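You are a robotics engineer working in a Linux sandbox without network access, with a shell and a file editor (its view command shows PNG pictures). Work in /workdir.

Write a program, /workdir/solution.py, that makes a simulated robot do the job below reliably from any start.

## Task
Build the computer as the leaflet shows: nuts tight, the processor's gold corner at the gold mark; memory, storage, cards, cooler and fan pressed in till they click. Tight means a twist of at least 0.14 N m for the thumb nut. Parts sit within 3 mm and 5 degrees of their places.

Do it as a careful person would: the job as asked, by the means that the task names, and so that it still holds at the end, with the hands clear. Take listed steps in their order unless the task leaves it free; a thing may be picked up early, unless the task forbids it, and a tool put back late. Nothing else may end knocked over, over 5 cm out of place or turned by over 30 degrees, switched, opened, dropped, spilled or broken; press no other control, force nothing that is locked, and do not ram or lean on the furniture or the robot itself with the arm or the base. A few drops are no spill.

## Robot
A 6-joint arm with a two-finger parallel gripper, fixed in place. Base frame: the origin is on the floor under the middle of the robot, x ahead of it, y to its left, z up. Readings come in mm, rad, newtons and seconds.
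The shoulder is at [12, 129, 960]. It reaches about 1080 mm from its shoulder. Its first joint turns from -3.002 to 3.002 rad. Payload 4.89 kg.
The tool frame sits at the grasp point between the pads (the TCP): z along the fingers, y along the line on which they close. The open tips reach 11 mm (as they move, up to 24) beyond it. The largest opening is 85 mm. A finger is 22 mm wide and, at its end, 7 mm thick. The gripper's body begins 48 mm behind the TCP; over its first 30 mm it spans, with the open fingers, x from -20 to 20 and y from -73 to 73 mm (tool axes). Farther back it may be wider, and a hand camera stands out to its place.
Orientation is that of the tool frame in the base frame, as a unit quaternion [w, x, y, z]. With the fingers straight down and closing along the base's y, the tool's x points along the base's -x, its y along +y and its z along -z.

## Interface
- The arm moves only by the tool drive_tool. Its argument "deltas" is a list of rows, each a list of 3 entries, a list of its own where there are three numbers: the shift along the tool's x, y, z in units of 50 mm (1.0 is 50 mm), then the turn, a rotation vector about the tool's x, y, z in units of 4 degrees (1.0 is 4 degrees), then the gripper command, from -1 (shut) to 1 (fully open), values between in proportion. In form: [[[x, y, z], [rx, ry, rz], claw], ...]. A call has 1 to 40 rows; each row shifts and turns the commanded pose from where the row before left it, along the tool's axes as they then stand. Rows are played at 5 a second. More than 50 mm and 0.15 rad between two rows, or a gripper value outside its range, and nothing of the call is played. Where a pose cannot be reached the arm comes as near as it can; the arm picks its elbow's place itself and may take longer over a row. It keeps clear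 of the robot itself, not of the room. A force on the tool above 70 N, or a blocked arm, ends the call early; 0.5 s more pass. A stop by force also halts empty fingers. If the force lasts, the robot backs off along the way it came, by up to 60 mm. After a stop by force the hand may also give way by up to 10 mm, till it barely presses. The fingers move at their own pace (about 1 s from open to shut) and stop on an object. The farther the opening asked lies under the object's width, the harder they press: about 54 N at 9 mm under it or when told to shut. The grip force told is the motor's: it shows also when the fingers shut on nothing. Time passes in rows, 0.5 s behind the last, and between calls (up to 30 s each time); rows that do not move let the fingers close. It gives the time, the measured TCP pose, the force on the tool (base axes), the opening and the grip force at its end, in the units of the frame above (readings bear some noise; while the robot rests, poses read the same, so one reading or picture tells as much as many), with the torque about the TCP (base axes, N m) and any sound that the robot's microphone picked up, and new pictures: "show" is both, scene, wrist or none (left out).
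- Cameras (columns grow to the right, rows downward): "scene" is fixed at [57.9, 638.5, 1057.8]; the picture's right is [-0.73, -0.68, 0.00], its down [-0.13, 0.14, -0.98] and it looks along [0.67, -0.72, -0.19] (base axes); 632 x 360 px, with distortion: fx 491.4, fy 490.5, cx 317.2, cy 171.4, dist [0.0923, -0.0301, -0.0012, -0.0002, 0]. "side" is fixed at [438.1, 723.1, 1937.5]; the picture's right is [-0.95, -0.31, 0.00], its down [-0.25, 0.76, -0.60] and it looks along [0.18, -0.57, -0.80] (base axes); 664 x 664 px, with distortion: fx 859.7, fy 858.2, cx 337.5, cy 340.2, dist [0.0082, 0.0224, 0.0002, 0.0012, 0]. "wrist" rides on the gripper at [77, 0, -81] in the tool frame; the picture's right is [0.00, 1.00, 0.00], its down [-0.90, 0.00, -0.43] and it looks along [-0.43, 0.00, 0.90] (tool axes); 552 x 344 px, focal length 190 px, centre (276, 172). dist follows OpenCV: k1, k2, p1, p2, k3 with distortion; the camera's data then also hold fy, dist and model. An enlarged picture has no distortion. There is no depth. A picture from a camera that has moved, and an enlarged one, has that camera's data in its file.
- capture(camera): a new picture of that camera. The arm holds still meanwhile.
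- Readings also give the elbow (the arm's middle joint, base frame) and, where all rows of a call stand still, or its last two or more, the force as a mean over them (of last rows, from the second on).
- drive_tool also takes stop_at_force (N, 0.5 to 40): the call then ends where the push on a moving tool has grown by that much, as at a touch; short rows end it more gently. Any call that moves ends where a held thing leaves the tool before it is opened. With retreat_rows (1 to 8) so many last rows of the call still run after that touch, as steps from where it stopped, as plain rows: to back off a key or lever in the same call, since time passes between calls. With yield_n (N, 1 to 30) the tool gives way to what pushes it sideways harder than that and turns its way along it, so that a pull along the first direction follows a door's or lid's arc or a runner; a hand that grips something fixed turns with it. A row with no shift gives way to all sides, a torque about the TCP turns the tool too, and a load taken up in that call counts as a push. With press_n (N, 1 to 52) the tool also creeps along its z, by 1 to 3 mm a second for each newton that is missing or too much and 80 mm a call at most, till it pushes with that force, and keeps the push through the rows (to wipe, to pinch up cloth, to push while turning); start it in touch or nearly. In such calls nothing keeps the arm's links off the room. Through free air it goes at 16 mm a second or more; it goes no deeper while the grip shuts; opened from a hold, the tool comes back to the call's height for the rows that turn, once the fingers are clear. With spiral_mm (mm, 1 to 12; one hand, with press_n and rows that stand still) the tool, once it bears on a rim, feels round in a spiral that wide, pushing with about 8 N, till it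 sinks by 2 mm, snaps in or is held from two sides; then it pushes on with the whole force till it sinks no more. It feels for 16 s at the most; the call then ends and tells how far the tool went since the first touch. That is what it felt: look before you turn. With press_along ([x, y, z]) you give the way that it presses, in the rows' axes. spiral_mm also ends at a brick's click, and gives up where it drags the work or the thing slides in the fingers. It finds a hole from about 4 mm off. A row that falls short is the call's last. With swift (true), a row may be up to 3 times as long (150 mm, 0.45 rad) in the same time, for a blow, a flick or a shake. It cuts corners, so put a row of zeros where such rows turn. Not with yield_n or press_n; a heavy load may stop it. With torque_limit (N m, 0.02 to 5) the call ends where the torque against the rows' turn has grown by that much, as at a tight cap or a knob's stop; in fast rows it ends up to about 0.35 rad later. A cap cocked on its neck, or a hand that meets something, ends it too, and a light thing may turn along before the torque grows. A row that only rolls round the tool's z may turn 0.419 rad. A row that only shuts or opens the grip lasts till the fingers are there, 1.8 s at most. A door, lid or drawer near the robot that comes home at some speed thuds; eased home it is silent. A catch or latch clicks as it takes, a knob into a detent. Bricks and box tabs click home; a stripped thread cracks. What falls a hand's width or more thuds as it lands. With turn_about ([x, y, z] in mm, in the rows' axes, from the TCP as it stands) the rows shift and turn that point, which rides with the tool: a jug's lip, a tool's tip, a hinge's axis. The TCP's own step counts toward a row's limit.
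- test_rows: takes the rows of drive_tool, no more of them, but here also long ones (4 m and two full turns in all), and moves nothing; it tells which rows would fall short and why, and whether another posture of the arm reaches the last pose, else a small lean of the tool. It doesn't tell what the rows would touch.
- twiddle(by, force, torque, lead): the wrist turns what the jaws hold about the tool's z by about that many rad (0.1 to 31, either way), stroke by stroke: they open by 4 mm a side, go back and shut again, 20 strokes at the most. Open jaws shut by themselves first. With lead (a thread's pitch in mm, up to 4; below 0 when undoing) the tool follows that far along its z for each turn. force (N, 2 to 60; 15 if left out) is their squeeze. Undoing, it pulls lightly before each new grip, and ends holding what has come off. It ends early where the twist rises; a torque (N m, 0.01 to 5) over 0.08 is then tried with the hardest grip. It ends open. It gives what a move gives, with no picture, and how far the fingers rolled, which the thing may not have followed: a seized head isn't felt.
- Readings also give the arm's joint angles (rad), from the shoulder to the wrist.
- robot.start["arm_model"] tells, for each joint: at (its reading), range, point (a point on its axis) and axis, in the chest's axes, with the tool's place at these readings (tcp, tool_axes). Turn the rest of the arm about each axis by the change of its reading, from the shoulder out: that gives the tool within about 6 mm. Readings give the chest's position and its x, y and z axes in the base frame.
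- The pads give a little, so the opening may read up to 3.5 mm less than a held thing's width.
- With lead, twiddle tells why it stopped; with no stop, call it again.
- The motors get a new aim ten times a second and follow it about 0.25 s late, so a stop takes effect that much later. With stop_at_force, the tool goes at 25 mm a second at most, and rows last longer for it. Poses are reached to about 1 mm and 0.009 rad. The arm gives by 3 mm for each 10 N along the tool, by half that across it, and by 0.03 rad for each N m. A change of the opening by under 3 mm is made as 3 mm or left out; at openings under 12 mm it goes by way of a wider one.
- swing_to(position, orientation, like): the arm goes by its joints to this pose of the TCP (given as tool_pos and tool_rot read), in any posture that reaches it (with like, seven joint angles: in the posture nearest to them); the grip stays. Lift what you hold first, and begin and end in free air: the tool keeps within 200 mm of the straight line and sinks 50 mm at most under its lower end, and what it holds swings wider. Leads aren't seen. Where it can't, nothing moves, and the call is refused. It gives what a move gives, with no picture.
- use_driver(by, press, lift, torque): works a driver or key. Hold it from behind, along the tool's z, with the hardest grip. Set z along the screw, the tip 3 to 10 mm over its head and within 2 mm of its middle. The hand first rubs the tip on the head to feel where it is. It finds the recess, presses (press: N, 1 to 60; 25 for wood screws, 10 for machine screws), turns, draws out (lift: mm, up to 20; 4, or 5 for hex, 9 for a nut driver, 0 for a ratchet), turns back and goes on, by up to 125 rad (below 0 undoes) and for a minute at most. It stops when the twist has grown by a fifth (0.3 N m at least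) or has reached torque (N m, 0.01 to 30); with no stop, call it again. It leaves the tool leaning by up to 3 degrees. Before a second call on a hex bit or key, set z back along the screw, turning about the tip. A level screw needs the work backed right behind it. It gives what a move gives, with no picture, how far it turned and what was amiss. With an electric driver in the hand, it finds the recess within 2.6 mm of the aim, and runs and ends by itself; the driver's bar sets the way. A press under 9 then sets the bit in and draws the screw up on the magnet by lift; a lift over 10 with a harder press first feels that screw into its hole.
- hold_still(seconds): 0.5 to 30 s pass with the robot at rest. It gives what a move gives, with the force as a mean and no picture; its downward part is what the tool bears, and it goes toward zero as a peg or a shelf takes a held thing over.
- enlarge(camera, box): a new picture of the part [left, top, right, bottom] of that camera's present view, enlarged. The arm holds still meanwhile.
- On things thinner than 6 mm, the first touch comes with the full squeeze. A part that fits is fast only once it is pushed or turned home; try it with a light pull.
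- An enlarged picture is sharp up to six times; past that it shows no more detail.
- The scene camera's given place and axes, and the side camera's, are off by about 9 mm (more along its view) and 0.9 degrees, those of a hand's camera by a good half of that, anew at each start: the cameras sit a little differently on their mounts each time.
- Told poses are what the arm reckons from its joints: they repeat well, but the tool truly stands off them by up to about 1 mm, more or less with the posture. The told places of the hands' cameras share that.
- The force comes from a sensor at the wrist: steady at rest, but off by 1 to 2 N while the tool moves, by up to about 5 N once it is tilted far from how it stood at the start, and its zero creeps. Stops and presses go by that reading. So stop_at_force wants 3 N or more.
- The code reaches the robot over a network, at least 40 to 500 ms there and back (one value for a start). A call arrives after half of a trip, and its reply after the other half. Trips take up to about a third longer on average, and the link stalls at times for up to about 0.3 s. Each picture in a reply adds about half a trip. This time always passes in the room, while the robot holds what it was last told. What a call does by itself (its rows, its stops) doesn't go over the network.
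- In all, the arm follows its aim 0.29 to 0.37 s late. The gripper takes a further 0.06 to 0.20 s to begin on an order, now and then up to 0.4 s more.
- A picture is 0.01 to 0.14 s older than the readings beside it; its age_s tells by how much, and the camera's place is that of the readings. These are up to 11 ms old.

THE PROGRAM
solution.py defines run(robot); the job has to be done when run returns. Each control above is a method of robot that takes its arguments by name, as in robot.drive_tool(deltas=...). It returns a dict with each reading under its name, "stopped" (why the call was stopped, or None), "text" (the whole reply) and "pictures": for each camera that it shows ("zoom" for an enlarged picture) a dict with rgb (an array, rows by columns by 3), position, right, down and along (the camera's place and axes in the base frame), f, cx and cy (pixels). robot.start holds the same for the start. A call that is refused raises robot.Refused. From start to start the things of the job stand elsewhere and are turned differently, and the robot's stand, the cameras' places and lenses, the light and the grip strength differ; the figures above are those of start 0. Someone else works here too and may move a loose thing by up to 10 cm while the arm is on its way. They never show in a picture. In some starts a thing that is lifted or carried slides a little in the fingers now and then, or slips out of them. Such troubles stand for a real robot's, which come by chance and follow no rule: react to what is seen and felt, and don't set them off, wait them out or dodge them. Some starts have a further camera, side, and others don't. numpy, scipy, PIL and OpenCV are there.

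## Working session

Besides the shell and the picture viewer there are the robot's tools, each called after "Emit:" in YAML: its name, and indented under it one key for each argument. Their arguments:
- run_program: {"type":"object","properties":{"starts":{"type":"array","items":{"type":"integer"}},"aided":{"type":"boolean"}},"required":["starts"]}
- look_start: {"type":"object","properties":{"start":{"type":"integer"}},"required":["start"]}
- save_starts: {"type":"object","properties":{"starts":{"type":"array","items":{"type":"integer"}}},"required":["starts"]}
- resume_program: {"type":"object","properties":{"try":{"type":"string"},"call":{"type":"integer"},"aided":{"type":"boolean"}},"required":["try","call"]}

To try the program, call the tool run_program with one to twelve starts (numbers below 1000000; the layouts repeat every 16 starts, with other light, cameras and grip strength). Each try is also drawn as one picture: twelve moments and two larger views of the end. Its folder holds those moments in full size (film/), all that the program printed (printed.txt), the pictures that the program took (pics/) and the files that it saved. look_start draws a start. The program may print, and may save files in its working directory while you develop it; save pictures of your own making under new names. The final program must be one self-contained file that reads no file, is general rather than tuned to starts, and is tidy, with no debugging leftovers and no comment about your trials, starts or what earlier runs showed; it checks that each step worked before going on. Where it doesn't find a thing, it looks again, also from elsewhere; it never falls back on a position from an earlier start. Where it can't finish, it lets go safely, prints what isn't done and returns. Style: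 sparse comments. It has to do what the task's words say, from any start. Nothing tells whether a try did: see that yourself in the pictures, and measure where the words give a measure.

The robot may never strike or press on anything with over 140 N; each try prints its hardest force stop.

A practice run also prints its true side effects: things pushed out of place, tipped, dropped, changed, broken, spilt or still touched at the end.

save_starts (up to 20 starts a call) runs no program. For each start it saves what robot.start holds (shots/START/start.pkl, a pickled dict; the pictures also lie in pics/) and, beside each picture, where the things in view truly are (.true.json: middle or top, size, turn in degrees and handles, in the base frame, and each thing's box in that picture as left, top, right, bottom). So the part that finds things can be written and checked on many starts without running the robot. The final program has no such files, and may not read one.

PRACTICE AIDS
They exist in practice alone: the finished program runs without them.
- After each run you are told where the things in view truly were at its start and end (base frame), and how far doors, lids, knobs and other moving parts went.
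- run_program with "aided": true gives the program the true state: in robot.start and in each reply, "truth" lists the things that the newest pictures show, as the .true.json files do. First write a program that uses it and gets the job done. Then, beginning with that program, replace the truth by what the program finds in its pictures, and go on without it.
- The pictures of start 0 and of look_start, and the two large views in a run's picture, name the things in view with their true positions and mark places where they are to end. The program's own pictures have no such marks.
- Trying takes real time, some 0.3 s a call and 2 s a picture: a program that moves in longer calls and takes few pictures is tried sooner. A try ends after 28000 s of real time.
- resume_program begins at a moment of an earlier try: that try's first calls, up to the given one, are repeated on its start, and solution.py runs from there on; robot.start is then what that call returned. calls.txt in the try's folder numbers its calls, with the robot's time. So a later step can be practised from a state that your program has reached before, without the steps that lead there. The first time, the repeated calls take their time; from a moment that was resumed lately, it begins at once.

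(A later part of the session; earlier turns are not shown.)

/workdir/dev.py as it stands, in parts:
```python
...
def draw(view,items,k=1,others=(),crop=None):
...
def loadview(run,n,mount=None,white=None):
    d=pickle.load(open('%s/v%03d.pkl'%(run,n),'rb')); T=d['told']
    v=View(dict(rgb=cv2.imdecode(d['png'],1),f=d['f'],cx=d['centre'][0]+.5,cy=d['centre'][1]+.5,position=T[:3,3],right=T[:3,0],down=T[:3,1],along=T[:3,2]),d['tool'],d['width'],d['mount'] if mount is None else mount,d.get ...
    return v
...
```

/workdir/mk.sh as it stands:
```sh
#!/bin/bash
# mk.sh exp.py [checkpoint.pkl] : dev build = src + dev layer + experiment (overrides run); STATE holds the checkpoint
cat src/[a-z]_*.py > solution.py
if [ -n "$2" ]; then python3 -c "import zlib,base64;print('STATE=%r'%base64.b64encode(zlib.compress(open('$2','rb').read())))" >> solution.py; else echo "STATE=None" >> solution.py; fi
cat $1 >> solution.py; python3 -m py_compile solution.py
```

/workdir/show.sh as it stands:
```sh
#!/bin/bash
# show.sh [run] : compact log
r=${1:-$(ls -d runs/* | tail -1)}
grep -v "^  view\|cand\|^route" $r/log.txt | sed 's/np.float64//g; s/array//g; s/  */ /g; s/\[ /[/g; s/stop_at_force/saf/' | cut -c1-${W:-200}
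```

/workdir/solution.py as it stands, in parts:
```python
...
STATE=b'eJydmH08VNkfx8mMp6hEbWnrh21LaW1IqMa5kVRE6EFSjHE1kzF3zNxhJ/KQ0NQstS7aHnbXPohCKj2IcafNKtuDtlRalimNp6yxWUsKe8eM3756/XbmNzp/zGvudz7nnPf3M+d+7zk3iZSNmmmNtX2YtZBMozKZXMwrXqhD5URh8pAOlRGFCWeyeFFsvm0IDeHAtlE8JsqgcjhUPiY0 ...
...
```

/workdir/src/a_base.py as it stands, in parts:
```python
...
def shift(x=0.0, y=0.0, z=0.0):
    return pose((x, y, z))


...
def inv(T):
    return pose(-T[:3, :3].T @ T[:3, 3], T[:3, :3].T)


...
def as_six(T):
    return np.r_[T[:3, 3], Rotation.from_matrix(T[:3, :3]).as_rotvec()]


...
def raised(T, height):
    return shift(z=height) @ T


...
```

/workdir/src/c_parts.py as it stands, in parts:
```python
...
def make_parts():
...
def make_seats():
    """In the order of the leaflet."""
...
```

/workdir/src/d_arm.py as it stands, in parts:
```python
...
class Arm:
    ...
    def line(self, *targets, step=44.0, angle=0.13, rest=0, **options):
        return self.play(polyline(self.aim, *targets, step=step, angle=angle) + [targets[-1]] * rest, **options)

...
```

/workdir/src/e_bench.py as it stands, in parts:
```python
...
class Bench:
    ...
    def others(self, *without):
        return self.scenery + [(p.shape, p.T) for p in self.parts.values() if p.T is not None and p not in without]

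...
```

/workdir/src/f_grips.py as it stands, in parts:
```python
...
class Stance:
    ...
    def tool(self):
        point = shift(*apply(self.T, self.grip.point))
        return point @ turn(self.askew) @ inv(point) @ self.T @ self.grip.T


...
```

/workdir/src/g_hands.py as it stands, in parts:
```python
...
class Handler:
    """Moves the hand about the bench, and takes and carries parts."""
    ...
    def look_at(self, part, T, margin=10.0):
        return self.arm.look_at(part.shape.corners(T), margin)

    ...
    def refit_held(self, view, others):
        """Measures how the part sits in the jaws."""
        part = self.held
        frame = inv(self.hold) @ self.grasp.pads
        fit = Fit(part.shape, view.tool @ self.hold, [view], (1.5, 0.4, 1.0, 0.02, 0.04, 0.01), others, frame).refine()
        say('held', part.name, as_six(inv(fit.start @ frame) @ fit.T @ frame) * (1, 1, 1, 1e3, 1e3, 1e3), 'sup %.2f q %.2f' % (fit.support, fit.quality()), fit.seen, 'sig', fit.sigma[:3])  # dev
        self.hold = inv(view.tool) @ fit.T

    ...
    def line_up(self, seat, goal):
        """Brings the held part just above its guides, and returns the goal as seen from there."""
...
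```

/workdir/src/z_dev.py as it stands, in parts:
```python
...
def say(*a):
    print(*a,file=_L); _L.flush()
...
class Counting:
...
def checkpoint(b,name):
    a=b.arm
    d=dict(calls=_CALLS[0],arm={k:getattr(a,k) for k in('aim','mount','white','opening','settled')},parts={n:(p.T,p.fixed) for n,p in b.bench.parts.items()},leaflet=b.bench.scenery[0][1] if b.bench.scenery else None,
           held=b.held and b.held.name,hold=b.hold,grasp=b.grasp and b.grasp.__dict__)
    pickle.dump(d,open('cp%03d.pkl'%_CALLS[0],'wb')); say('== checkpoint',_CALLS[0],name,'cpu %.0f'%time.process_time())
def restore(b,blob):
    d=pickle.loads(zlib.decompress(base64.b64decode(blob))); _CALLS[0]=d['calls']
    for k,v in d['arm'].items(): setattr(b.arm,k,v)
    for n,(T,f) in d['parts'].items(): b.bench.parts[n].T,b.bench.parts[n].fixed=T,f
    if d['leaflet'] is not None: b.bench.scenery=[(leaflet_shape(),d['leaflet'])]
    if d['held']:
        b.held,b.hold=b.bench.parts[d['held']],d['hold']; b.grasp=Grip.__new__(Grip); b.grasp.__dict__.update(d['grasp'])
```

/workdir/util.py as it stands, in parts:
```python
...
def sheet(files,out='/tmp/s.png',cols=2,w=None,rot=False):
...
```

Emit:
resume_program:
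  try: "runs/011_start10"
  call: 124

```text
start 10: the program ran to its end; ended at 229 s after 8 calls; force stops 0; side effects: pc board is still touched; picture: runs/012_start10/film.png
truly, at the start (base frame, mm): mainboard middle [760.0, 324.0, 756.0], turned 101.0 degrees; spacer middle [482.0, 328.0, 747.0], turned 73.0 degrees; spacer middle [549.0, -58.0, 747.0], turned 31.0 degrees; spacer middle [510.0, -350.0, 747.0], turned 158.0 degrees; spacer middle [564.0, 45.0, 747.0], turned 25.0 degrees; processor middle [552.0, 175.0, 754.0], turned -90.0 degrees; power supply middle [606.0, -382.0, 781.0], turned -3.0 degrees; drive middle [775.0, -405.0, 778.0], turned 0.0 degrees; thumb nut middle [547.0, -180.0, 747.0], turned -179.0 degrees; thumb nut middle [505.0, -60.0, 747.0], turned -81.0 degrees; thumb nut middle [556.0, -115.0, 747.0], turned -116.0 degrees; thumb nut middle [616.0, -262.0, 747.0], turned 152.0 degrees; storage module middle [518.0, -452.0, 747.0], turned 76.0 degrees; memory stick middle [689.0, -365.0, 761.0], turned 0.0 degrees; memory stick middle [729.0, -365.0, 761.0], turned 0.0 degrees; cooler middle [564.0, 369.0, 782.0], turned -166.0 degrees
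truly, at the end (base frame, mm): mainboard middle [833.0, 295.0, 889.0], turned 117.0 degrees; spacer middle [627.0, 95.0, 757.0], turned 51.0 degrees; spacer middle [627.0, -104.0, 757.0], turned 30.0 degrees; spacer middle [815.0, -103.0, 757.0], turned -152.0 degrees; spacer middle [815.0, 94.0, 757.0], turned 24.0 degrees; processor middle [552.0, 175.0, 754.0], turned -90.0 degrees; power supply middle [606.0, -382.0, 781.0], turned -3.0 degrees; drive middle [775.0, -405.0, 778.0], turned 0.0 degrees; thumb nut middle [547.0, -180.0, 747.0], turned -179.0 degrees; thumb nut middle [505.0, -60.0, 747.0], turned -81.0 degrees; thumb nut middle [556.0, -115.0, 747.0], turned -116.0 degrees; thumb nut middle [616.0, -262.0, 747.0], turned 152.0 degrees; storage module middle [518.0, -452.0, 747.0], turned 76.0 degrees; memory stick middle [689.0, -365.0, 761.0], turned 0.0 degrees; memory stick middle [729.0, -365.0, 761.0], turned 0.0 degrees; cooler middle [564.0, 369.0, 782.0], turned -166.0 degrees
```

```bash
cd /workdir; ./show.sh
```

```text
 #125 218.8 n4 at [873.5 204.9 810. ] e [0.5 -0.3 -0.4] [-2 1 0] F [-0.6 -0.3 -3.6] M [-0.18 -0.2 -0.03] w 23.9 g 60 
 #126 220.3 n4 at [873.1 205.4 824.4] e [0.1 0.2 0. ] [-2 1 0] F [-0.7 0.4 -3.8] M [-0.27 -0.21 -0.02] w 23.9 g 60 
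 #127 221.8 n4 at [873.5 205.3 838.5] e [0.5 0.1 0.1] [-2 1 0] F [-0.4 0. -3.4] M [-0.2 -0.18 -0.03] w 23.9 g 59 
 #128 223.3 n4 at [873.4 205.7 852.5] e [0.4 0.5 0.1] [-2 1 0] F [-0.8 0.4 -3.7] M [-0.28 -0.22 -0.03] w 23.9 g 59 
 #129 224.8 n4 at [873.7 205.4 866.2] e [0.7 0.2 -0.2] [0 0 0] F [-0.9 -0.2 -3.9] M [-0.19 -0.24 -0.03] w 23.9 g 60 
 #130 226.3 n4 at [873.3 206. 880.5] e [0.3 0.8 0.1] [-2 1 0] F [-1. 0.4 -3.5] M [-0.27 -0.25 -0.02] w 23.9 g 59 
 #131 227.8 n4 at [873.7 205.9 895.2] e [0.7 0.7 0.8] [-2 1 0] F [-0.3 0.7 -3.8] M [-0.3 -0.14 -0.03] w 23.9 g 60 
 #132 229.2 n4 at [872.9 205.6 909.2] e [-0.1 0.4 0.8] [-2 1 0] F [0. 0.7 -3.4] M [-0.32 -0.11 -0.02] w 23.9 g 59 
```

```bash
cd /workdir; cat > exp/e5.py <<'E'
def run(robot):
    b=Handler(Counting(robot)); restore(b,STATE); arm=b.arm; T=arm.aim
    for step in(10,15,22,30,44):
        say('step',step)
        if not arm.line(raised(T,88),raised(T,88)@shift(z=.01),T,step=step,rest=1): break
        b.refit_held(b.look_at(b.held,arm.at@b.hold),[])
E
./mk.sh exp/e5.py runs/011_start10/cp124.pkl
```

```text
(no output)
```

Emit:
resume_program:
  try: "runs/011_start10"
  call: 124

```text
start 10: the program ran to its end; ended at 234 s after 10 calls; force stops 0; side effects: pc board is still touched; picture: runs/013_start10/film.png
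truly, at the start (base frame, mm): mainboard middle [760.0, 324.0, 756.0], turned 101.0 degrees; spacer middle [482.0, 328.0, 747.0], turned 73.0 degrees; spacer middle [549.0, -58.0, 747.0], turned 31.0 degrees; spacer middle [510.0, -350.0, 747.0], turned 158.0 degrees; spacer middle [564.0, 45.0, 747.0], turned 25.0 degrees; processor middle [552.0, 175.0, 754.0], turned -90.0 degrees; power supply middle [606.0, -382.0, 781.0], turned -3.0 degrees; drive middle [775.0, -405.0, 778.0], turned 0.0 degrees; thumb nut middle [547.0, -180.0, 747.0], turned -179.0 degrees; thumb nut middle [505.0, -60.0, 747.0], turned -81.0 degrees; thumb nut middle [556.0, -115.0, 747.0], turned -116.0 degrees; thumb nut middle [616.0, -262.0, 747.0], turned 152.0 degrees; storage module middle [518.0, -452.0, 747.0], turned 76.0 degrees; memory stick middle [689.0, -365.0, 761.0], turned 0.0 degrees; memory stick middle [729.0, -365.0, 761.0], turned 0.0 degrees; cooler middle [564.0, 369.0, 782.0], turned -166.0 degrees
truly, at the end (base frame, mm): mainboard middle [834.0, 295.0, 775.0], turned 117.0 degrees; spacer middle [627.0, 95.0, 757.0], turned 51.0 degrees; spacer middle [627.0, -104.0, 757.0], turned 30.0 degrees; spacer middle [815.0, -103.0, 757.0], turned -152.0 degrees; spacer middle [815.0, 94.0, 757.0], turned 24.0 degrees; processor middle [552.0, 175.0, 754.0], turned -90.0 degrees; power supply middle [606.0, -382.0, 781.0], turned -3.0 degrees; drive middle [775.0, -405.0, 778.0], turned 0.0 degrees; thumb nut middle [547.0, -180.0, 747.0], turned -179.0 degrees; thumb nut middle [505.0, -60.0, 747.0], turned -81.0 degrees; thumb nut middle [556.0, -115.0, 747.0], turned -116.0 degrees; thumb nut middle [616.0, -262.0, 747.0], turned 152.0 degrees; storage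 module middle [518.0, -452.0, 747.0], turned 76.0 degrees; memory stick middle [689.0, -365.0, 761.0], turned 0.0 degrees; memory stick middle [729.0, -365.0, 761.0], turned 0.0 degrees; cooler middle [564.0, 369.0, 782.0], turned -166.0 degrees
```

```bash
cd /workdir; ./show.sh
```

```text
step 10
 #125 222.0 n20 at [873.8 205.1 796. ] e [0.8 -0.1 -0.4] [0 0 0] F [-0.6 -0.2 -3.2] M [-0.2 -0.19 -0.01] w 23.9 g 60 
held mainboard [-0.08 -0.25 -0.09 -2.08 -1.63 -0.38] sup 0.86 q 0.69 1862 sig [0.07 0.06 0.13]
step 15
 #127 225.7 n14 at [873.3 205.5 796. ] e [0.3 0.3 -0.4] [0 0 0] F [-0.2 0.2 -3.1] M [-0.24 -0.13 -0.02] w 23.9 g 60 
held mainboard [0.08 0.14 0.21 -0.52 -0.24 -0.33] sup 0.86 q 0.69 1866 sig [0.07 0.06 0.14]
step 22
 #129 228.9 n11 at [873.9 205.1 795.7] e [0.9 -0.1 -0.7] [0 0 0] F [-0.5 0. -3.3] M [-0.22 -0.18 -0.01] w 23.9 g 59 
held mainboard [-0.1 -0.06 -0.31 -0.17 0.34 0.19] sup 0.86 q 0.69 1862 sig [0.07 0.06 0.14]
step 30
 #131 231.4 n8 at [874. 205.2 795.9] e [1. 0. -0.5] [0 0 0] F [-0.5 -0.3 -2.8] M [-0.16 -0.18 -0.02] w 23.9 g 60 
held mainboard [0.06 -0.08 0.1 -0.44 -0.18 -0.17] sup 0.85 q 0.69 1866 sig [0.07 0.06 0.14]
step 44
 #133 233.9 n7 at [874. 205.4 795.8] e [1. 0.2 -0.6] [0 0 0] F [-1. 0.5 -2.9] M [-0.29 -0.24 -0.01] w 23.9 g 60 
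held mainboard [-0. 0. -0.11 -0.14 -0.03 -0.08] sup 0.86 q 0.69 1866 sig [0.07 0.06 0.13]
```

```bash
cd /workdir
cat > exp/e5.py <<'E'
def run(robot):
    b=Handler(Counting(robot)); restore(b,STATE); arm=b.arm; P=b.bench.parts
    seat=make_seats()[4]; part=P['mainboard']
    arm.line(raised(arm.aim,60),step=15)
    goal=b.line_up(seat,P['tray'].T@seat.T)
    checkpoint(b,'lined up '+part.name)
    arm.line(raised(goal,-3)@inv(b.hold),step=4,rest=1,stop_at_force=5)
    d=as_six(inv(goal)@arm.at@b.hold); say('ENDED',d*(1,1,1,1e3,1e3,1e3))
    b.refit_held(b.look_at(part,arm.at@b.hold),b.bench.others(part))
    d=as_six(inv(goal)@arm.at@b.hold); say('ENDED',d*(1,1,1,1e3,1e3,1e3))
    checkpoint(b,'down')
E
./mk.sh exp/e5.py runs/011_start10/cp124.pkl
```

```text
(no output)
```

Emit:
resume_program:
  try: "runs/011_start10"
  call: 124

```text
start 10: the program ran to its end; ended at 229 s after 8 calls; force stops 0; side effects: pc board is still touched; picture: runs/014_start10/film.png
truly, at the start (base frame, mm): mainboard middle [760.0, 324.0, 756.0], turned 101.0 degrees; spacer middle [482.0, 328.0, 747.0], turned 73.0 degrees; spacer middle [549.0, -58.0, 747.0], turned 31.0 degrees; spacer middle [510.0, -350.0, 747.0], turned 158.0 degrees; spacer middle [564.0, 45.0, 747.0], turned 25.0 degrees; processor middle [552.0, 175.0, 754.0], turned -90.0 degrees; power supply middle [606.0, -382.0, 781.0], turned -3.0 degrees; drive middle [775.0, -405.0, 778.0], turned 0.0 degrees; thumb nut middle [547.0, -180.0, 747.0], turned -179.0 degrees; thumb nut middle [505.0, -60.0, 747.0], turned -81.0 degrees; thumb nut middle [556.0, -115.0, 747.0], turned -116.0 degrees; thumb nut middle [616.0, -262.0, 747.0], turned 152.0 degrees; storage module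 middle [518.0, -452.0, 747.0], turned 76.0 degrees; memory stick middle [689.0, -365.0, 761.0], turned 0.0 degrees; memory stick middle [729.0, -365.0, 761.0], turned 0.0 degrees; cooler middle [564.0, 369.0, 782.0], turned -166.0 degrees
truly, at the end (base frame, mm): mainboard middle [719.0, -4.0, 793.0], turned -90.0 degrees; spacer middle [627.0, 95.0, 757.0], turned 51.0 degrees; spacer middle [627.0, -104.0, 757.0], turned 30.0 degrees; spacer middle [815.0, -103.0, 757.0], turned -152.0 degrees; spacer middle [815.0, 94.0, 757.0], turned 24.0 degrees; processor middle [552.0, 175.0, 754.0], turned -90.0 degrees; power supply middle [606.0, -382.0, 781.0], turned -3.0 degrees; drive middle [775.0, -405.0, 778.0], turned 0.0 degrees; thumb nut middle [547.0, -180.0, 747.0], turned -179.0 degrees; thumb nut middle [505.0, -60.0, 747.0], turned -81.0 degrees; thumb nut middle [556.0, -115.0, 747.0], turned -116.0 degrees; thumb nut middle [616.0, -262.0, 747.0], turned 152.0 degrees; storage module middle [518.0, -452.0, 747.0], turned 76.0 degrees; memory stick middle [689.0, -365.0, 761.0], turned 0.0 degrees; memory stick middle [729.0, -365.0, 761.0], turned 0.0 degrees; cooler middle [564.0, 369.0, 782.0], turned -166.0 degrees
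```

```bash
cd /workdir; ./show.sh; cat > ov.py <<'E'
from dev import *
def ov(run,cp,ns,names,k=1,w=552,cols=2):
    d=pickle.load(open('%s/cp%03d.pkl'%(run,cp),'rb')); P=make_parts(); ims=[]
    for n in ns:
        v=loadview(run,n); it=[(P[m].shape,v.tool@d['hold'] if m==d['held'] else d['parts'][m][0]) for m in names]
        ims.append(draw(v,it,k))
    sheet(ims,cols=cols,w=w)
E
ls $(ls -d runs/* | tail -1)
```

```text
 #125 219.0 n5 at [873.2 205. 856.2] e [0.2 -0.2 -0.2] [-2 1 0] F [-0.8 0.1 -3.2] M [-0.23 -0.22 -0.03] w 23.9 g 60 
 #126 224.9 n26 at [725.7 91.3 835.6] e [-0.1 0.7 -1.1] [2 0 -3] F [-0.2 0. -3.3] M [0.23 -0.05 -0.03] w 23.9 g 60 
held mainboard [-1.64 -0.78 0.83 0.89 10.77 6.26] sup 0.67 q 0.61 1882 sig [0.1 0.08 0.18]
base tray [-0.29 -0.07 -0.13 -0.08 0.19 0.11] sup 0.90 10 sig [1.36 1.12 0.62]
 #128 226.3 n2 at [723.7 92.3 817.4] e [-0.2 0.7 -0. ] [-5 -1 0] F [-0.1 0.2 -3.6] M [0.22 -0.02 -0.01] w 23.9 g 59 
held mainboard [-0.2 -0.17 0.09 0.82 -1.83 -0.59] sup 0.67 q 0.65 1883 sig [0.1 0.08 0.18]
base tray [-0.12 -0.01 -0.02 0.06 0.02 1.65] sup 0.51 111 sig [0.39 0.26 0.51]
 #130 227.8 n2 at [723.8 92.3 817.4] e [0.3 0.4 -0.1] [2 -3 -3] F [-0.3 0.8 -3.5] M [0.13 -0.05 -0.02] w 23.9 g 60 
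== checkpoint 130 lined up mainboard cpu 1
 #131 229.0 n7 at [722.9 92. 813.7] e [-0.6 0.1 17.2] [-2 -1 -3] F [-0.8 0.7 -3.5] M [0.19 -0.11 -0.02] w 23.9 g 60 {'saf': 5} stopped in row 3: touch
ENDED [-0.01 -0.82 14.44 0.8 -2.24 -2.86]
held mainboard [-0.18 0.15 0. -1.49 3.01 -3.01] sup 0.68 q 0.66 1876 sig [0.1 0.07 0.17]
ENDED [-0.18 -0.41 14.3 -2.2 -0.78 0.17]
== checkpoint 132 down cpu 1
calls.txt
cp130.pkl
cp132.pkl
film
film.png
log.txt
pics
printed.txt
solution.py
v127.pkl
v129.pkl
v132.pkl
```

```bash
cd /workdir && ls && wc -l src/*.py && cat src/a_base.py src/b_vision.py
```

```text
__pycache__
cal
dev.py
exp
exp_head.py
mk.sh
ov.py
pics
runs
shots
show.sh
solution.py
src
start0
util.py
   82 src/a_base.py
  356 src/b_vision.py
  194 src/c_parts.py
  221 src/d_arm.py
  136 src/e_bench.py
  135 src/f_grips.py
  203 src/g_hands.py
   40 src/z_dev.py
 1367 total
"""Builds the computer of the leaflet. Lengths are in mm, angles in rad, poses are 4x4 matrices."""
import functools

import cv2
import numpy as np
from scipy.spatial.transform import Rotation

X, Y, Z = np.eye(3)
DEG = np.pi / 180


class Failed(Exception):
    """A step that could not be done."""


def unit(v):
    return v / np.linalg.norm(v, axis=-1, keepdims=True)


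def cross(a, b):
    return np.array([a[1] * b[2] - a[2] * b[1], a[2] * b[0] - a[0] * b[2], a[0] * b[1] - a[1] * b[0]])


def pose(p=(0, 0, 0), rotation=None):
    T = np.eye(4)
    T[:3, 3] = p
    if rotation is not None:
        T[:3, :3] = rotation
    return T


def shift(x=0.0, y=0.0, z=0.0):
    return pose((x, y, z))


def turn(axis, angle=1.0):
    return pose(rotation=Rotation.from_rotvec(np.asarray(axis, float) * angle).as_matrix())


def flat(x, y, z, yaw):
    return shift(x, y, z) @ turn(Z, yaw)


def inv(T):
    return pose(-T[:3, :3].T @ T[:3, 3], T[:3, :3].T)


def apply(T, points):
    return np.asarray(points, float) @ T[:3, :3].T + T[:3, 3]


def nudge(six):
    return pose(six[:3], Rotation.from_rotvec(six[3:]).as_matrix())


def as_six(T):
    return np.r_[T[:3, 3], Rotation.from_matrix(T[:3, :3]).as_rotvec()]


def yaw_of(T):
    return np.arctan2(T[1, 0], T[0, 0])


def wrap(angle, period=2 * np.pi):
    return (angle + period / 2) % period - period / 2


def gap(A, B):
    """Distance and angle between two poses."""
    d = as_six(inv(A) @ B)
    return np.linalg.norm(d[:3]), np.linalg.norm(d[3:])


def raised(T, height):
    return shift(z=height) @ T


def blend(A, B, t):
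    rotation = A[:3, :3] @ Rotation.from_rotvec(as_six(inv(A) @ B)[3:] * t).as_matrix()
    return pose(A[:3, 3] * (1 - t) + B[:3, 3] * t, rotation)


# ---------------------------------------------------------------- models and pictures

RED, BROWN, COPPER, GOLD, GREEN, BLUE, BLACK, DARK, PALE = range(9)


class Shape:
    """Edge samples of a part, spots of known colour, and the boxes that make up its body."""

    def __init__(self, step=2.0):
        self.step = step
        self.points, self.tangents, self.bulge = np.zeros((0, 3)), np.zeros((0, 3)), np.zeros(0)
        self.low, self.high = np.zeros((0, 3)), np.zeros((0, 3))
        self.spots, self.colours = np.zeros((0, 3)), np.zeros(0, int)

    def add(self, points, tangents, bulge=0.0):
        self.points = np.vstack([self.points, points])
        self.tangents = np.vstack([self.tangents, np.broadcast_to(tangents, points.shape)])
        self.bulge = np.r_[self.bulge, np.full(len(points), bulge)]
        return self

    def line(self, a, b, bulge=0.0):
        a, b = np.array(a, float), np.array(b, float)
        length = np.linalg.norm(b - a)
        if length > 2.5:
            t = np.linspace(1 / length, 1 - 1 / length, max(2, int(length / self.step)))
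            self.add(a + t[:, None] * (b - a), (b - a) / length, bulge)
        return self

    def loop(self, corners):
        for a, b in zip(corners, corners[1:] + corners[:1]):
            self.line(a, b)
        return self

    def rect(self, x0, x1, y0, y1, z):
        return self.loop([(x0, y0, z), (x1, y0, z), (x1, y1, z), (x0, y1, z)])

    def circle(self, centre, radius, u=X, v=Y):
        a = np.linspace(0, 2 * np.pi, max(16, int(2 * np.pi * radius / self.step)), endpoint=False)[:, None]
        return self.add(centre + radius * (np.cos(a) * u + np.sin(a) * v), np.cos(a) * v - np.sin(a) * u)

    def solid(self, x0, x1, y0, y1, z0, z1):
        self.low = np.vstack([self.low, (x0, y0, z0)])
        self.high = np.vstack([self.high, (x1, y1, z1)])
        return self

    def box(self, x0, x1, y0, y1, z0, z1, foot=True):
        self.rect(x0, x1, y0, y1, z1)
        if foot:
            self.rect(x0, x1, y0, y1, z0)
        for x in (x0, x1):
            for y in (y0, y1):
                self.line((x, y, z0), (x, y, z1))
        return self.solid(x0, x1, y0, y1, z0, z1)

    def walls(self, x, y, dx, dy, wall, z0, z1):
        """A rim around an opening that reaches dx and dy either way from (x, y)."""
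        x0, x1, y0, y1 = x - dx - wall, x + dx + wall, y - dy - wall, y + dy + wall
        self.rect(x0, x1, y0, y1, z1).rect(x0, x1, y0, y1, z0).rect(x - dx, x + dx, y - dy, y + dy, z1)
        self.solid(x0, x - dx, y0, y1, z0, z1).solid(x + dx, x1, y0, y1, z0, z1)
        return self.solid(x0, x1, y0, y - dy, z0, z1).solid(x0, x1, y + dy, y1, z0, z1)

    def rod(self, x, y, z0, z1, radius):
        for bulge in (radius, -radius):
            self.line((x, y, z0), (x, y, z1), bulge)
        return self

    def drum(self, x, y, z0, z1, radius, foot=True):
        self.rod(x, y, z0, z1, radius).circle((x, y, z1), radius)
        if foot:
            self.circle((x, y, z0), radius)
        for a in np.radians([15, 35, 55, 75]):
            dx, dy = radius * np.cos(a), radius * np.sin(a)
            self.solid(x - dx, x + dx, y - dy, y + dy, z0, z1)
        return self

    def paint(self, colour, xs, ys, zs):
        spots = np.stack(np.meshgrid(xs, ys, zs), -1).reshape(-1, 3)
        self.spots, self.colours = np.vstack([self.spots, spots]), np.r_[self.colours, np.full(len(spots), colour)]
        return self

    def include(self, other, offset):
        for name in ('points', 'low', 'high', 'spots'):
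            setattr(self, name, np.vstack([getattr(self, name), getattr(other, name) + offset]))
        for name in ('tangents', 'bulge', 'colours'):
            setattr(self, name, np.concatenate([getattr(self, name), getattr(other, name)]))
        return self

    def corners(self, T):
        mix = np.array(list(np.ndindex(2, 2, 2)))[:, None]
        return apply(T, (self.low * mix + self.high * (1 - mix)).reshape(-1, 3))

    def boxes(self, T):
        """Rows of centre, three axes and half sizes, for the solids at this pose."""
        axes = np.broadcast_to(T[:3, :3].T, (len(self.low), 3, 3))
        centres, halves = apply(T, (self.low + self.high) / 2), (self.high - self.low) / 2
        return np.concatenate([centres[:, None], axes, halves[:, None]], 1)

    def hides(self, eye, points, margin=-0.15):
        """Which of the points are out of sight from the eye, all in the shape's frame."""
        if not len(self.low) or not len(points):
            return np.zeros(len(points), bool)
        ray = (points - eye)[:, None, :]
        ray = np.where(np.abs(ray) < 1e-9, 1e-9, ray)
        a, b = (self.low - margin - eye) / ray, (self.high + margin - eye) / ray
        near, far = np.minimum(a, b).max(2), np.maximum(a, b).min(2)
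        return ((near < far) & (near < 1) & (far > 0)).any(1)


class View:
    """A picture with its camera. The mount corrects the camera's told place, white its colour cast."""

    def __init__(self, picture, tool, width, mount, white):
        self.rgb = np.ascontiguousarray(picture['rgb'])
        self.f, self.centre = float(picture['f']), np.float32([picture['cx'], picture['cy']]) - 0.5
        axes = np.stack([picture[k] for k in ('right', 'down', 'along')], 1).astype(float)
        self.told = pose(picture['position'], Rotation.from_matrix(axes).as_matrix())
        self.tool, self.width, self.mount, self.white = tool, width, mount, white
        self.size = np.array(self.rgb.shape[1::-1])
        self.blurred = {}

    @property
    def camera(self):
        return self.told @ self.mount

    def pixels(self, local):
        return self.f * local[..., :2] / np.maximum(local[..., 2:], 1) + self.centre

    def project(self, points):
        return self.pixels(apply(inv(self.camera), points))

    def on_level(self, uv, z):
        camera = self.camera
        uv = (np.asarray(uv, float) - self.centre) / self.f
        ray = np.concatenate([uv, np.ones(uv.shape[:-1] + (1,))], -1) @ camera[:3, :3].T
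        return camera[:3, 3] + ray * (z - camera[2, 3]) / ray[..., 2:]

    def inside(self, uv, border=0):
        u, v, (right, bottom) = uv[..., 0], uv[..., 1], self.size - 1 - border
        return (u >= border) & (v >= border) & (u <= right) & (v <= bottom)

    def sample(self, uv, blur=0.7):
        """Colours at these pixels, on a scale that lifts the dark ones."""
        if blur not in self.blurred:
            self.blurred[blur] = cv2.GaussianBlur(16 * np.sqrt(self.rgb.astype(np.float32) + 8), (0, 0), blur)
        flat_uv = uv.reshape(-1, 2).astype(np.float32)
        grid = np.zeros((-(-len(flat_uv) // 1024) * 1024, 2), np.float32)
        grid[:len(flat_uv)] = flat_uv
        colours = cv2.remap(self.blurred[blur], grid.reshape(-1, 1024, 2), None, cv2.INTER_LINEAR,
                            borderMode=cv2.BORDER_REPLICATE)
        return colours.reshape(-1, 3)[:len(flat_uv)].reshape(uv.shape[:-1] + (3,))

    def masks(self):
        rgb = cv2.GaussianBlur(self.rgb / (255 * self.white), (0, 0), 0.7).astype(np.float32)
        hue, rich, bright = cv2.split(cv2.cvtColor(rgb, cv2.COLOR_RGB2HSV))
        hue, usual = (hue + 30) % 360 - 30, np.percentile(bright, 65)
        rich = rich * (bright > 0.06)
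        bands = [(-20, 6, 0.3), (2, 17, 0.3), (12, 35, 0.35), (33, 68, 0.22), (100, 175, 0.22), (190, 250, 0.28)]
        masks = [(hue > low) & (hue < high) & (rich > least) for low, high, least in bands]
        masks += [(bright < share * usual) & (rich < 0.4) for share in (0.45, 0.72)]
        return np.array(masks + [(bright > 0.95 * usual) & (rich < 0.25)])

    def coloured(self, uv, colours):
        u, v = np.moveaxis(np.clip(np.rint(uv), 0, self.size - 1).astype(int), -1, 0)
        return self.masks[colours, v, u] & self.inside(uv)

    def blobs(self, colour, level, least, most):
        """Middles, on that level, of the patches of a colour whose area lies between least and most."""
        mask = self.masks[colour].astype(np.uint8)
        scale = (self.camera[2, 3] - level) / self.f
        kernel = np.ones((1 + 2 * int(np.sqrt(least) / scale / 8),) * 2, np.uint8)
        mask = cv2.morphologyEx(cv2.morphologyEx(mask, cv2.MORPH_CLOSE, kernel), cv2.MORPH_OPEN, kernel)
        found = []
        for contour in cv2.findContours(mask, cv2.RETR_LIST, cv2.CHAIN_APPROX_NONE)[0]:
            if len(contour) < 5 or cv2.contourArea(contour, True) > 0:
                continue
            rim = self.on_level(contour[:, 0], level)
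            if np.all((rim - self.camera[:3, 3]) @ self.camera[:3, 2] > 0):
                middle, sides, _ = cv2.minAreaRect(rim[:, :2].astype(np.float32))
                if least < (sides[0] + scale) * (sides[1] + scale) < most:
                    found.append(np.r_[middle, level])
        return found

    def blocked(self, points, others=()):
        """Which points the hand or the other (shape, pose) pairs cover."""
        hidden = np.zeros(len(points), bool)
        for shape, T, margin in [(hand_shape(round(self.width)), self.tool, 0.3)] + [(s, T, -0.1) for s, T in others]:
            back = inv(T)
            hidden |= shape.hides(apply(back, self.camera[:3, 3]), apply(back, points), margin)
        return hidden

    def outline(self, shape, T, others=()):
        """The shape's edge points and tangents that this view should show, in the shape's frame."""
        eye = apply(inv(T), self.camera[:3, 3])
        side = np.cross(shape.tangents, unit(shape.points - eye))
        slant = np.linalg.norm(side, axis=1)
        points = shape.points + shape.bulge[:, None] * side / np.maximum(slant, 1e-6)[:, None]
        local = apply(inv(self.camera) @ T, points)
        keep = np.flatnonzero(self.inside(self.pixels(local), 4) & (local[:, 2] > 20) & (slant > 0.25))
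        keep = keep[~shape.hides(eye, points[keep])]
        keep = keep[~self.blocked(apply(T, points[keep]), others)]
        return points[keep], shape.tangents[keep]

    def spots(self, shape, T, others=()):
        """The shape's coloured spots that this view should show, and their colours."""
        local = apply(inv(self.camera) @ T, shape.spots)
        keep = self.inside(self.pixels(local), 2) & (local[:, 2] > 20)
        keep &= ~shape.hides(apply(inv(T), self.camera[:3, 3]), shape.spots)
        keep &= ~self.blocked(apply(T, shape.spots), others)
        return shape.spots[keep], shape.colours[keep]

    def edges_near(self, T, points, tangents, reach):
        """Pixel, normal, mm per pixel, and offsets and strengths of the edges that cross each normal."""
        to_camera = inv(self.camera) @ T
        local = apply(to_camera, points)
        uv = self.pixels(local)
        along = unit(self.pixels(apply(to_camera, points + 0.2 * tangents)) - uv)
        normal = along[:, ::-1] * (1, -1)
        scale = local[:, 2] / self.f
        half = int(np.clip(reach / np.median(scale), 3, 60)) + 2
        steps = np.arange(-half, half + 1.0)
        spread = np.linspace(-1, 1, 5)[:, None] * np.clip(0.7 / np.median(scale), 1, 4)
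        profile = self.sample(uv[:, None, None] + steps[:, None, None] * normal[:, None, None]
                              + spread * along[:, None, None]).mean(2)
        slope = np.linalg.norm(profile[:, 2:] - profile[:, :-2], axis=2) / 2
        a, b, c = slope[:, :-2], slope[:, 1:-1], slope[:, 2:]
        peak = (b > a) & (b >= c) & (b > 2.0)
        offset = steps[2:-2] + 0.5 * (a - c) / np.minimum(a - 2 * b + c, -1e-6)
        peak &= self.inside(uv[:, None] + offset[..., None] * normal[:, None], 1.5)
        return uv, normal, scale, offset, np.where(peak, b, 0)


PLANAR = (50, 50, 1e-3, 1e-6, 1e-6, 1)
LEVEL = (50, 50, 2, 1e-6, 1e-6, 1)


class Fit:
    """A shape's pose, fitted to the edges in some views. Slack is how far each of its six coordinates may stray."""

    def __init__(self, shape, T, views, slack=PLANAR, others=(), frame=None):
        self.shape, self.T, self.views, self.others = shape, T, views, others
        self.frame = np.eye(4) if frame is None else frame
        self.start, self.slack = T, np.array(slack, float)
        self.seen, self.support, self.sigma = 0, 0.0, np.full(6, np.inf)

    def measure(self, reach):
        self.marks = []
        for view in self.views:
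            points, tangents = view.outline(self.shape, self.T, self.others)
            if len(points):
                self.marks.append((view, points) + view.edges_near(self.T, points, tangents, reach))

    def equations(self, width):
        """Normal equations for the pose (first six) and the camera's mount (last six)."""
        H, g, seen, near = np.zeros((12, 12)), np.zeros(12), 0, 0.0
        for view, points, uv, normal, scale, offset, strength in self.marks:
            to_camera = inv(view.camera) @ self.T
            local = apply(to_camera, points)
            miss = (offset - ((view.pixels(local) - uv) * normal).sum(1)[:, None]) * scale[:, None]
            spread = np.maximum(width, 0.7 * scale)[:, None]
            weight = strength / (strength + 6) * np.exp(-0.5 * (miss / spread) ** 2)
            rows = np.arange(len(points))
            best = weight.argmax(1)
            miss, weight = miss[rows, best], weight[rows, best]
            pull = np.c_[normal, -(normal * local[:, :2]).sum(1) / local[:, 2]]
            own = pull @ to_camera[:3, :3] @ self.frame[:3, :3]
            J = np.c_[own, np.cross(apply(inv(self.frame), points), own), -pull, -np.cross(local, pull)]
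            trust = weight / np.maximum(0.5, 1.5 * scale) ** 2
            H += J.T @ (J * trust[:, None])
            g += J.T @ (miss * trust)
            seen += len(points)
            near += (np.minimum(1, weight / 0.3) * (np.abs(miss) < np.maximum(0.5, 1.2 * scale))).sum()
        self.seen, self.support = seen, near / max(seen, 1)
        strayed = as_six(inv(self.start @ self.frame) @ self.T @ self.frame)
        H[:6, :6] += np.diag(self.slack ** -2)
        g[:6] -= strayed / self.slack ** 2
        return H, g

    def move(self, six):
        self.T = self.T @ self.frame @ nudge(six) @ inv(self.frame)

    def refine(self, widths=(1.0, 0.5, 0.3)):
        for width in widths:
            self.measure(3 * width + 0.5)
            for _ in range(6):
                H, g = self.equations(width)
                self.move(np.linalg.solve(H[:6, :6], g[:6]))
        self.sigma = np.sqrt(np.diag(np.linalg.inv(H[:6, :6])))
        return self

    def colour_match(self):
        hits = [view.coloured(view.project(apply(self.T, spots)), colours)
                for view in self.views for spots, colours in [view.spots(self.shape, self.T, self.others)]]
        return (np.concatenate(hits).sum() + 0.5) / (sum(map(len, hits)) + 1)

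    def quality(self):
        return self.support * np.sqrt(self.colour_match()) * min(1, self.seen / (0.3 * len(self.shape.points)))

    def search(self, spans, grain):
        """Moves to the best pose on a grid that reaches spans either way in each of the six coordinates."""
        self.score = 0.0
        sights = [(view, *view.outline(self.shape, self.T, self.others), *view.spots(self.shape, self.T, self.others))
                  for view in self.views]
        sights = [s for s in sights if len(s[1]) > 3]
        if not sights:
            return self
        arm = np.sqrt(np.mean(apply(inv(self.frame), np.vstack([s[1] for s in sights])) ** 2) * 3)
        axes = [np.linspace(-s, s, 2 * int(np.ceil(s * (arm if k > 2 else 1) / grain)) + 1)
                for k, s in enumerate(spans)]
        grid = np.stack(np.meshgrid(*axes, indexing='ij'), -1).reshape(-1, 6).astype(np.float32)
        turns = Rotation.from_rotvec(grid[:, 3:]).as_matrix().astype(np.float32)
        edges, colour = np.zeros((2, len(grid)))
        total, used, painted = sum(len(s[1]) for s in sights), 0, 0
        for view, points, tangents, spots, colours in sights:
            pick = np.linspace(0, len(points) - 1, min(len(points), 3 + 200 * len(points) // total)).astype(int)
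            used, painted = used + len(pick), painted + len(spots)
            to_camera = (inv(view.camera) @ self.T @ self.frame).astype(np.float32)
            points, spots = (apply(inv(self.frame), p).astype(np.float32) for p in (points[pick], spots))
            tangents = (tangents[pick] @ self.frame[:3, :3]).astype(np.float32)
            blur = max(0.8, round(grain * view.f / np.median(apply(to_camera, points)[:, 2])) / 2)
            for i in range(0, len(grid), 500):
                R = (to_camera[:3, :3] @ turns[i:i + 500]).transpose(0, 2, 1)
                origin = (grid[i:i + 500, :3] @ to_camera[:3, :3].T + to_camera[:3, 3])[:, None]
                local = points @ R + origin
                uv = view.pixels(local)
                along = view.pixels(local + tangents @ R) - uv
                normal = along[..., ::-1] * np.float32([blur, -blur]) / np.hypot(along[..., :1], along[..., 1:] + 1e-6)
                step = view.sample(uv + normal, blur) - view.sample(uv - normal, blur)
                step = np.sqrt(np.einsum('...k,...k', step, step))
                edges[i:i + 500] += (step / (step + 15) * view.inside(uv)).sum(1)
                colour[i:i + 500] += view.coloured(view.pixels(spots @ R + origin), colours).sum(1)
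        score = edges / used + 0.4 * colour / (painted + 2)
        self.score = score.max()
        self.move(grid[score.argmax()].astype(float))
        return self


def calibrate(fit, mount):
    """Fits the pose and, in place, the mount that the views share. Each view first finds its edges alone."""
    alone = [Fit(fit.shape, fit.T, [view], (20, 20, 10, 0.02, 0.02, 0.03), fit.others) for view in fit.views]
    alone = [f.search((15, 15, 8, 0, 0, 0.015), 3).refine((2, 1, 0.5)) for f in alone]
    fit.marks = [mark for f in alone if f.support > 0.6 for mark in f.marks]
    slack = np.array([8, 8, 8, 0.02, 0.02, 0.02])
    for width in (20, 5, 2, 1, 0.5, 0.3):
        if width < 2:
            fit.measure(3 * width + 0.5)
        for _ in range(6):
            H, g = fit.equations(width)
            H[6:, 6:] += np.diag(slack ** -2)
            g[6:] -= as_six(mount) / slack ** 2
            step = np.linalg.solve(H, g)
            fit.move(step[:6])
            mount[:] = mount @ nudge(step[6:])
    return fit
```

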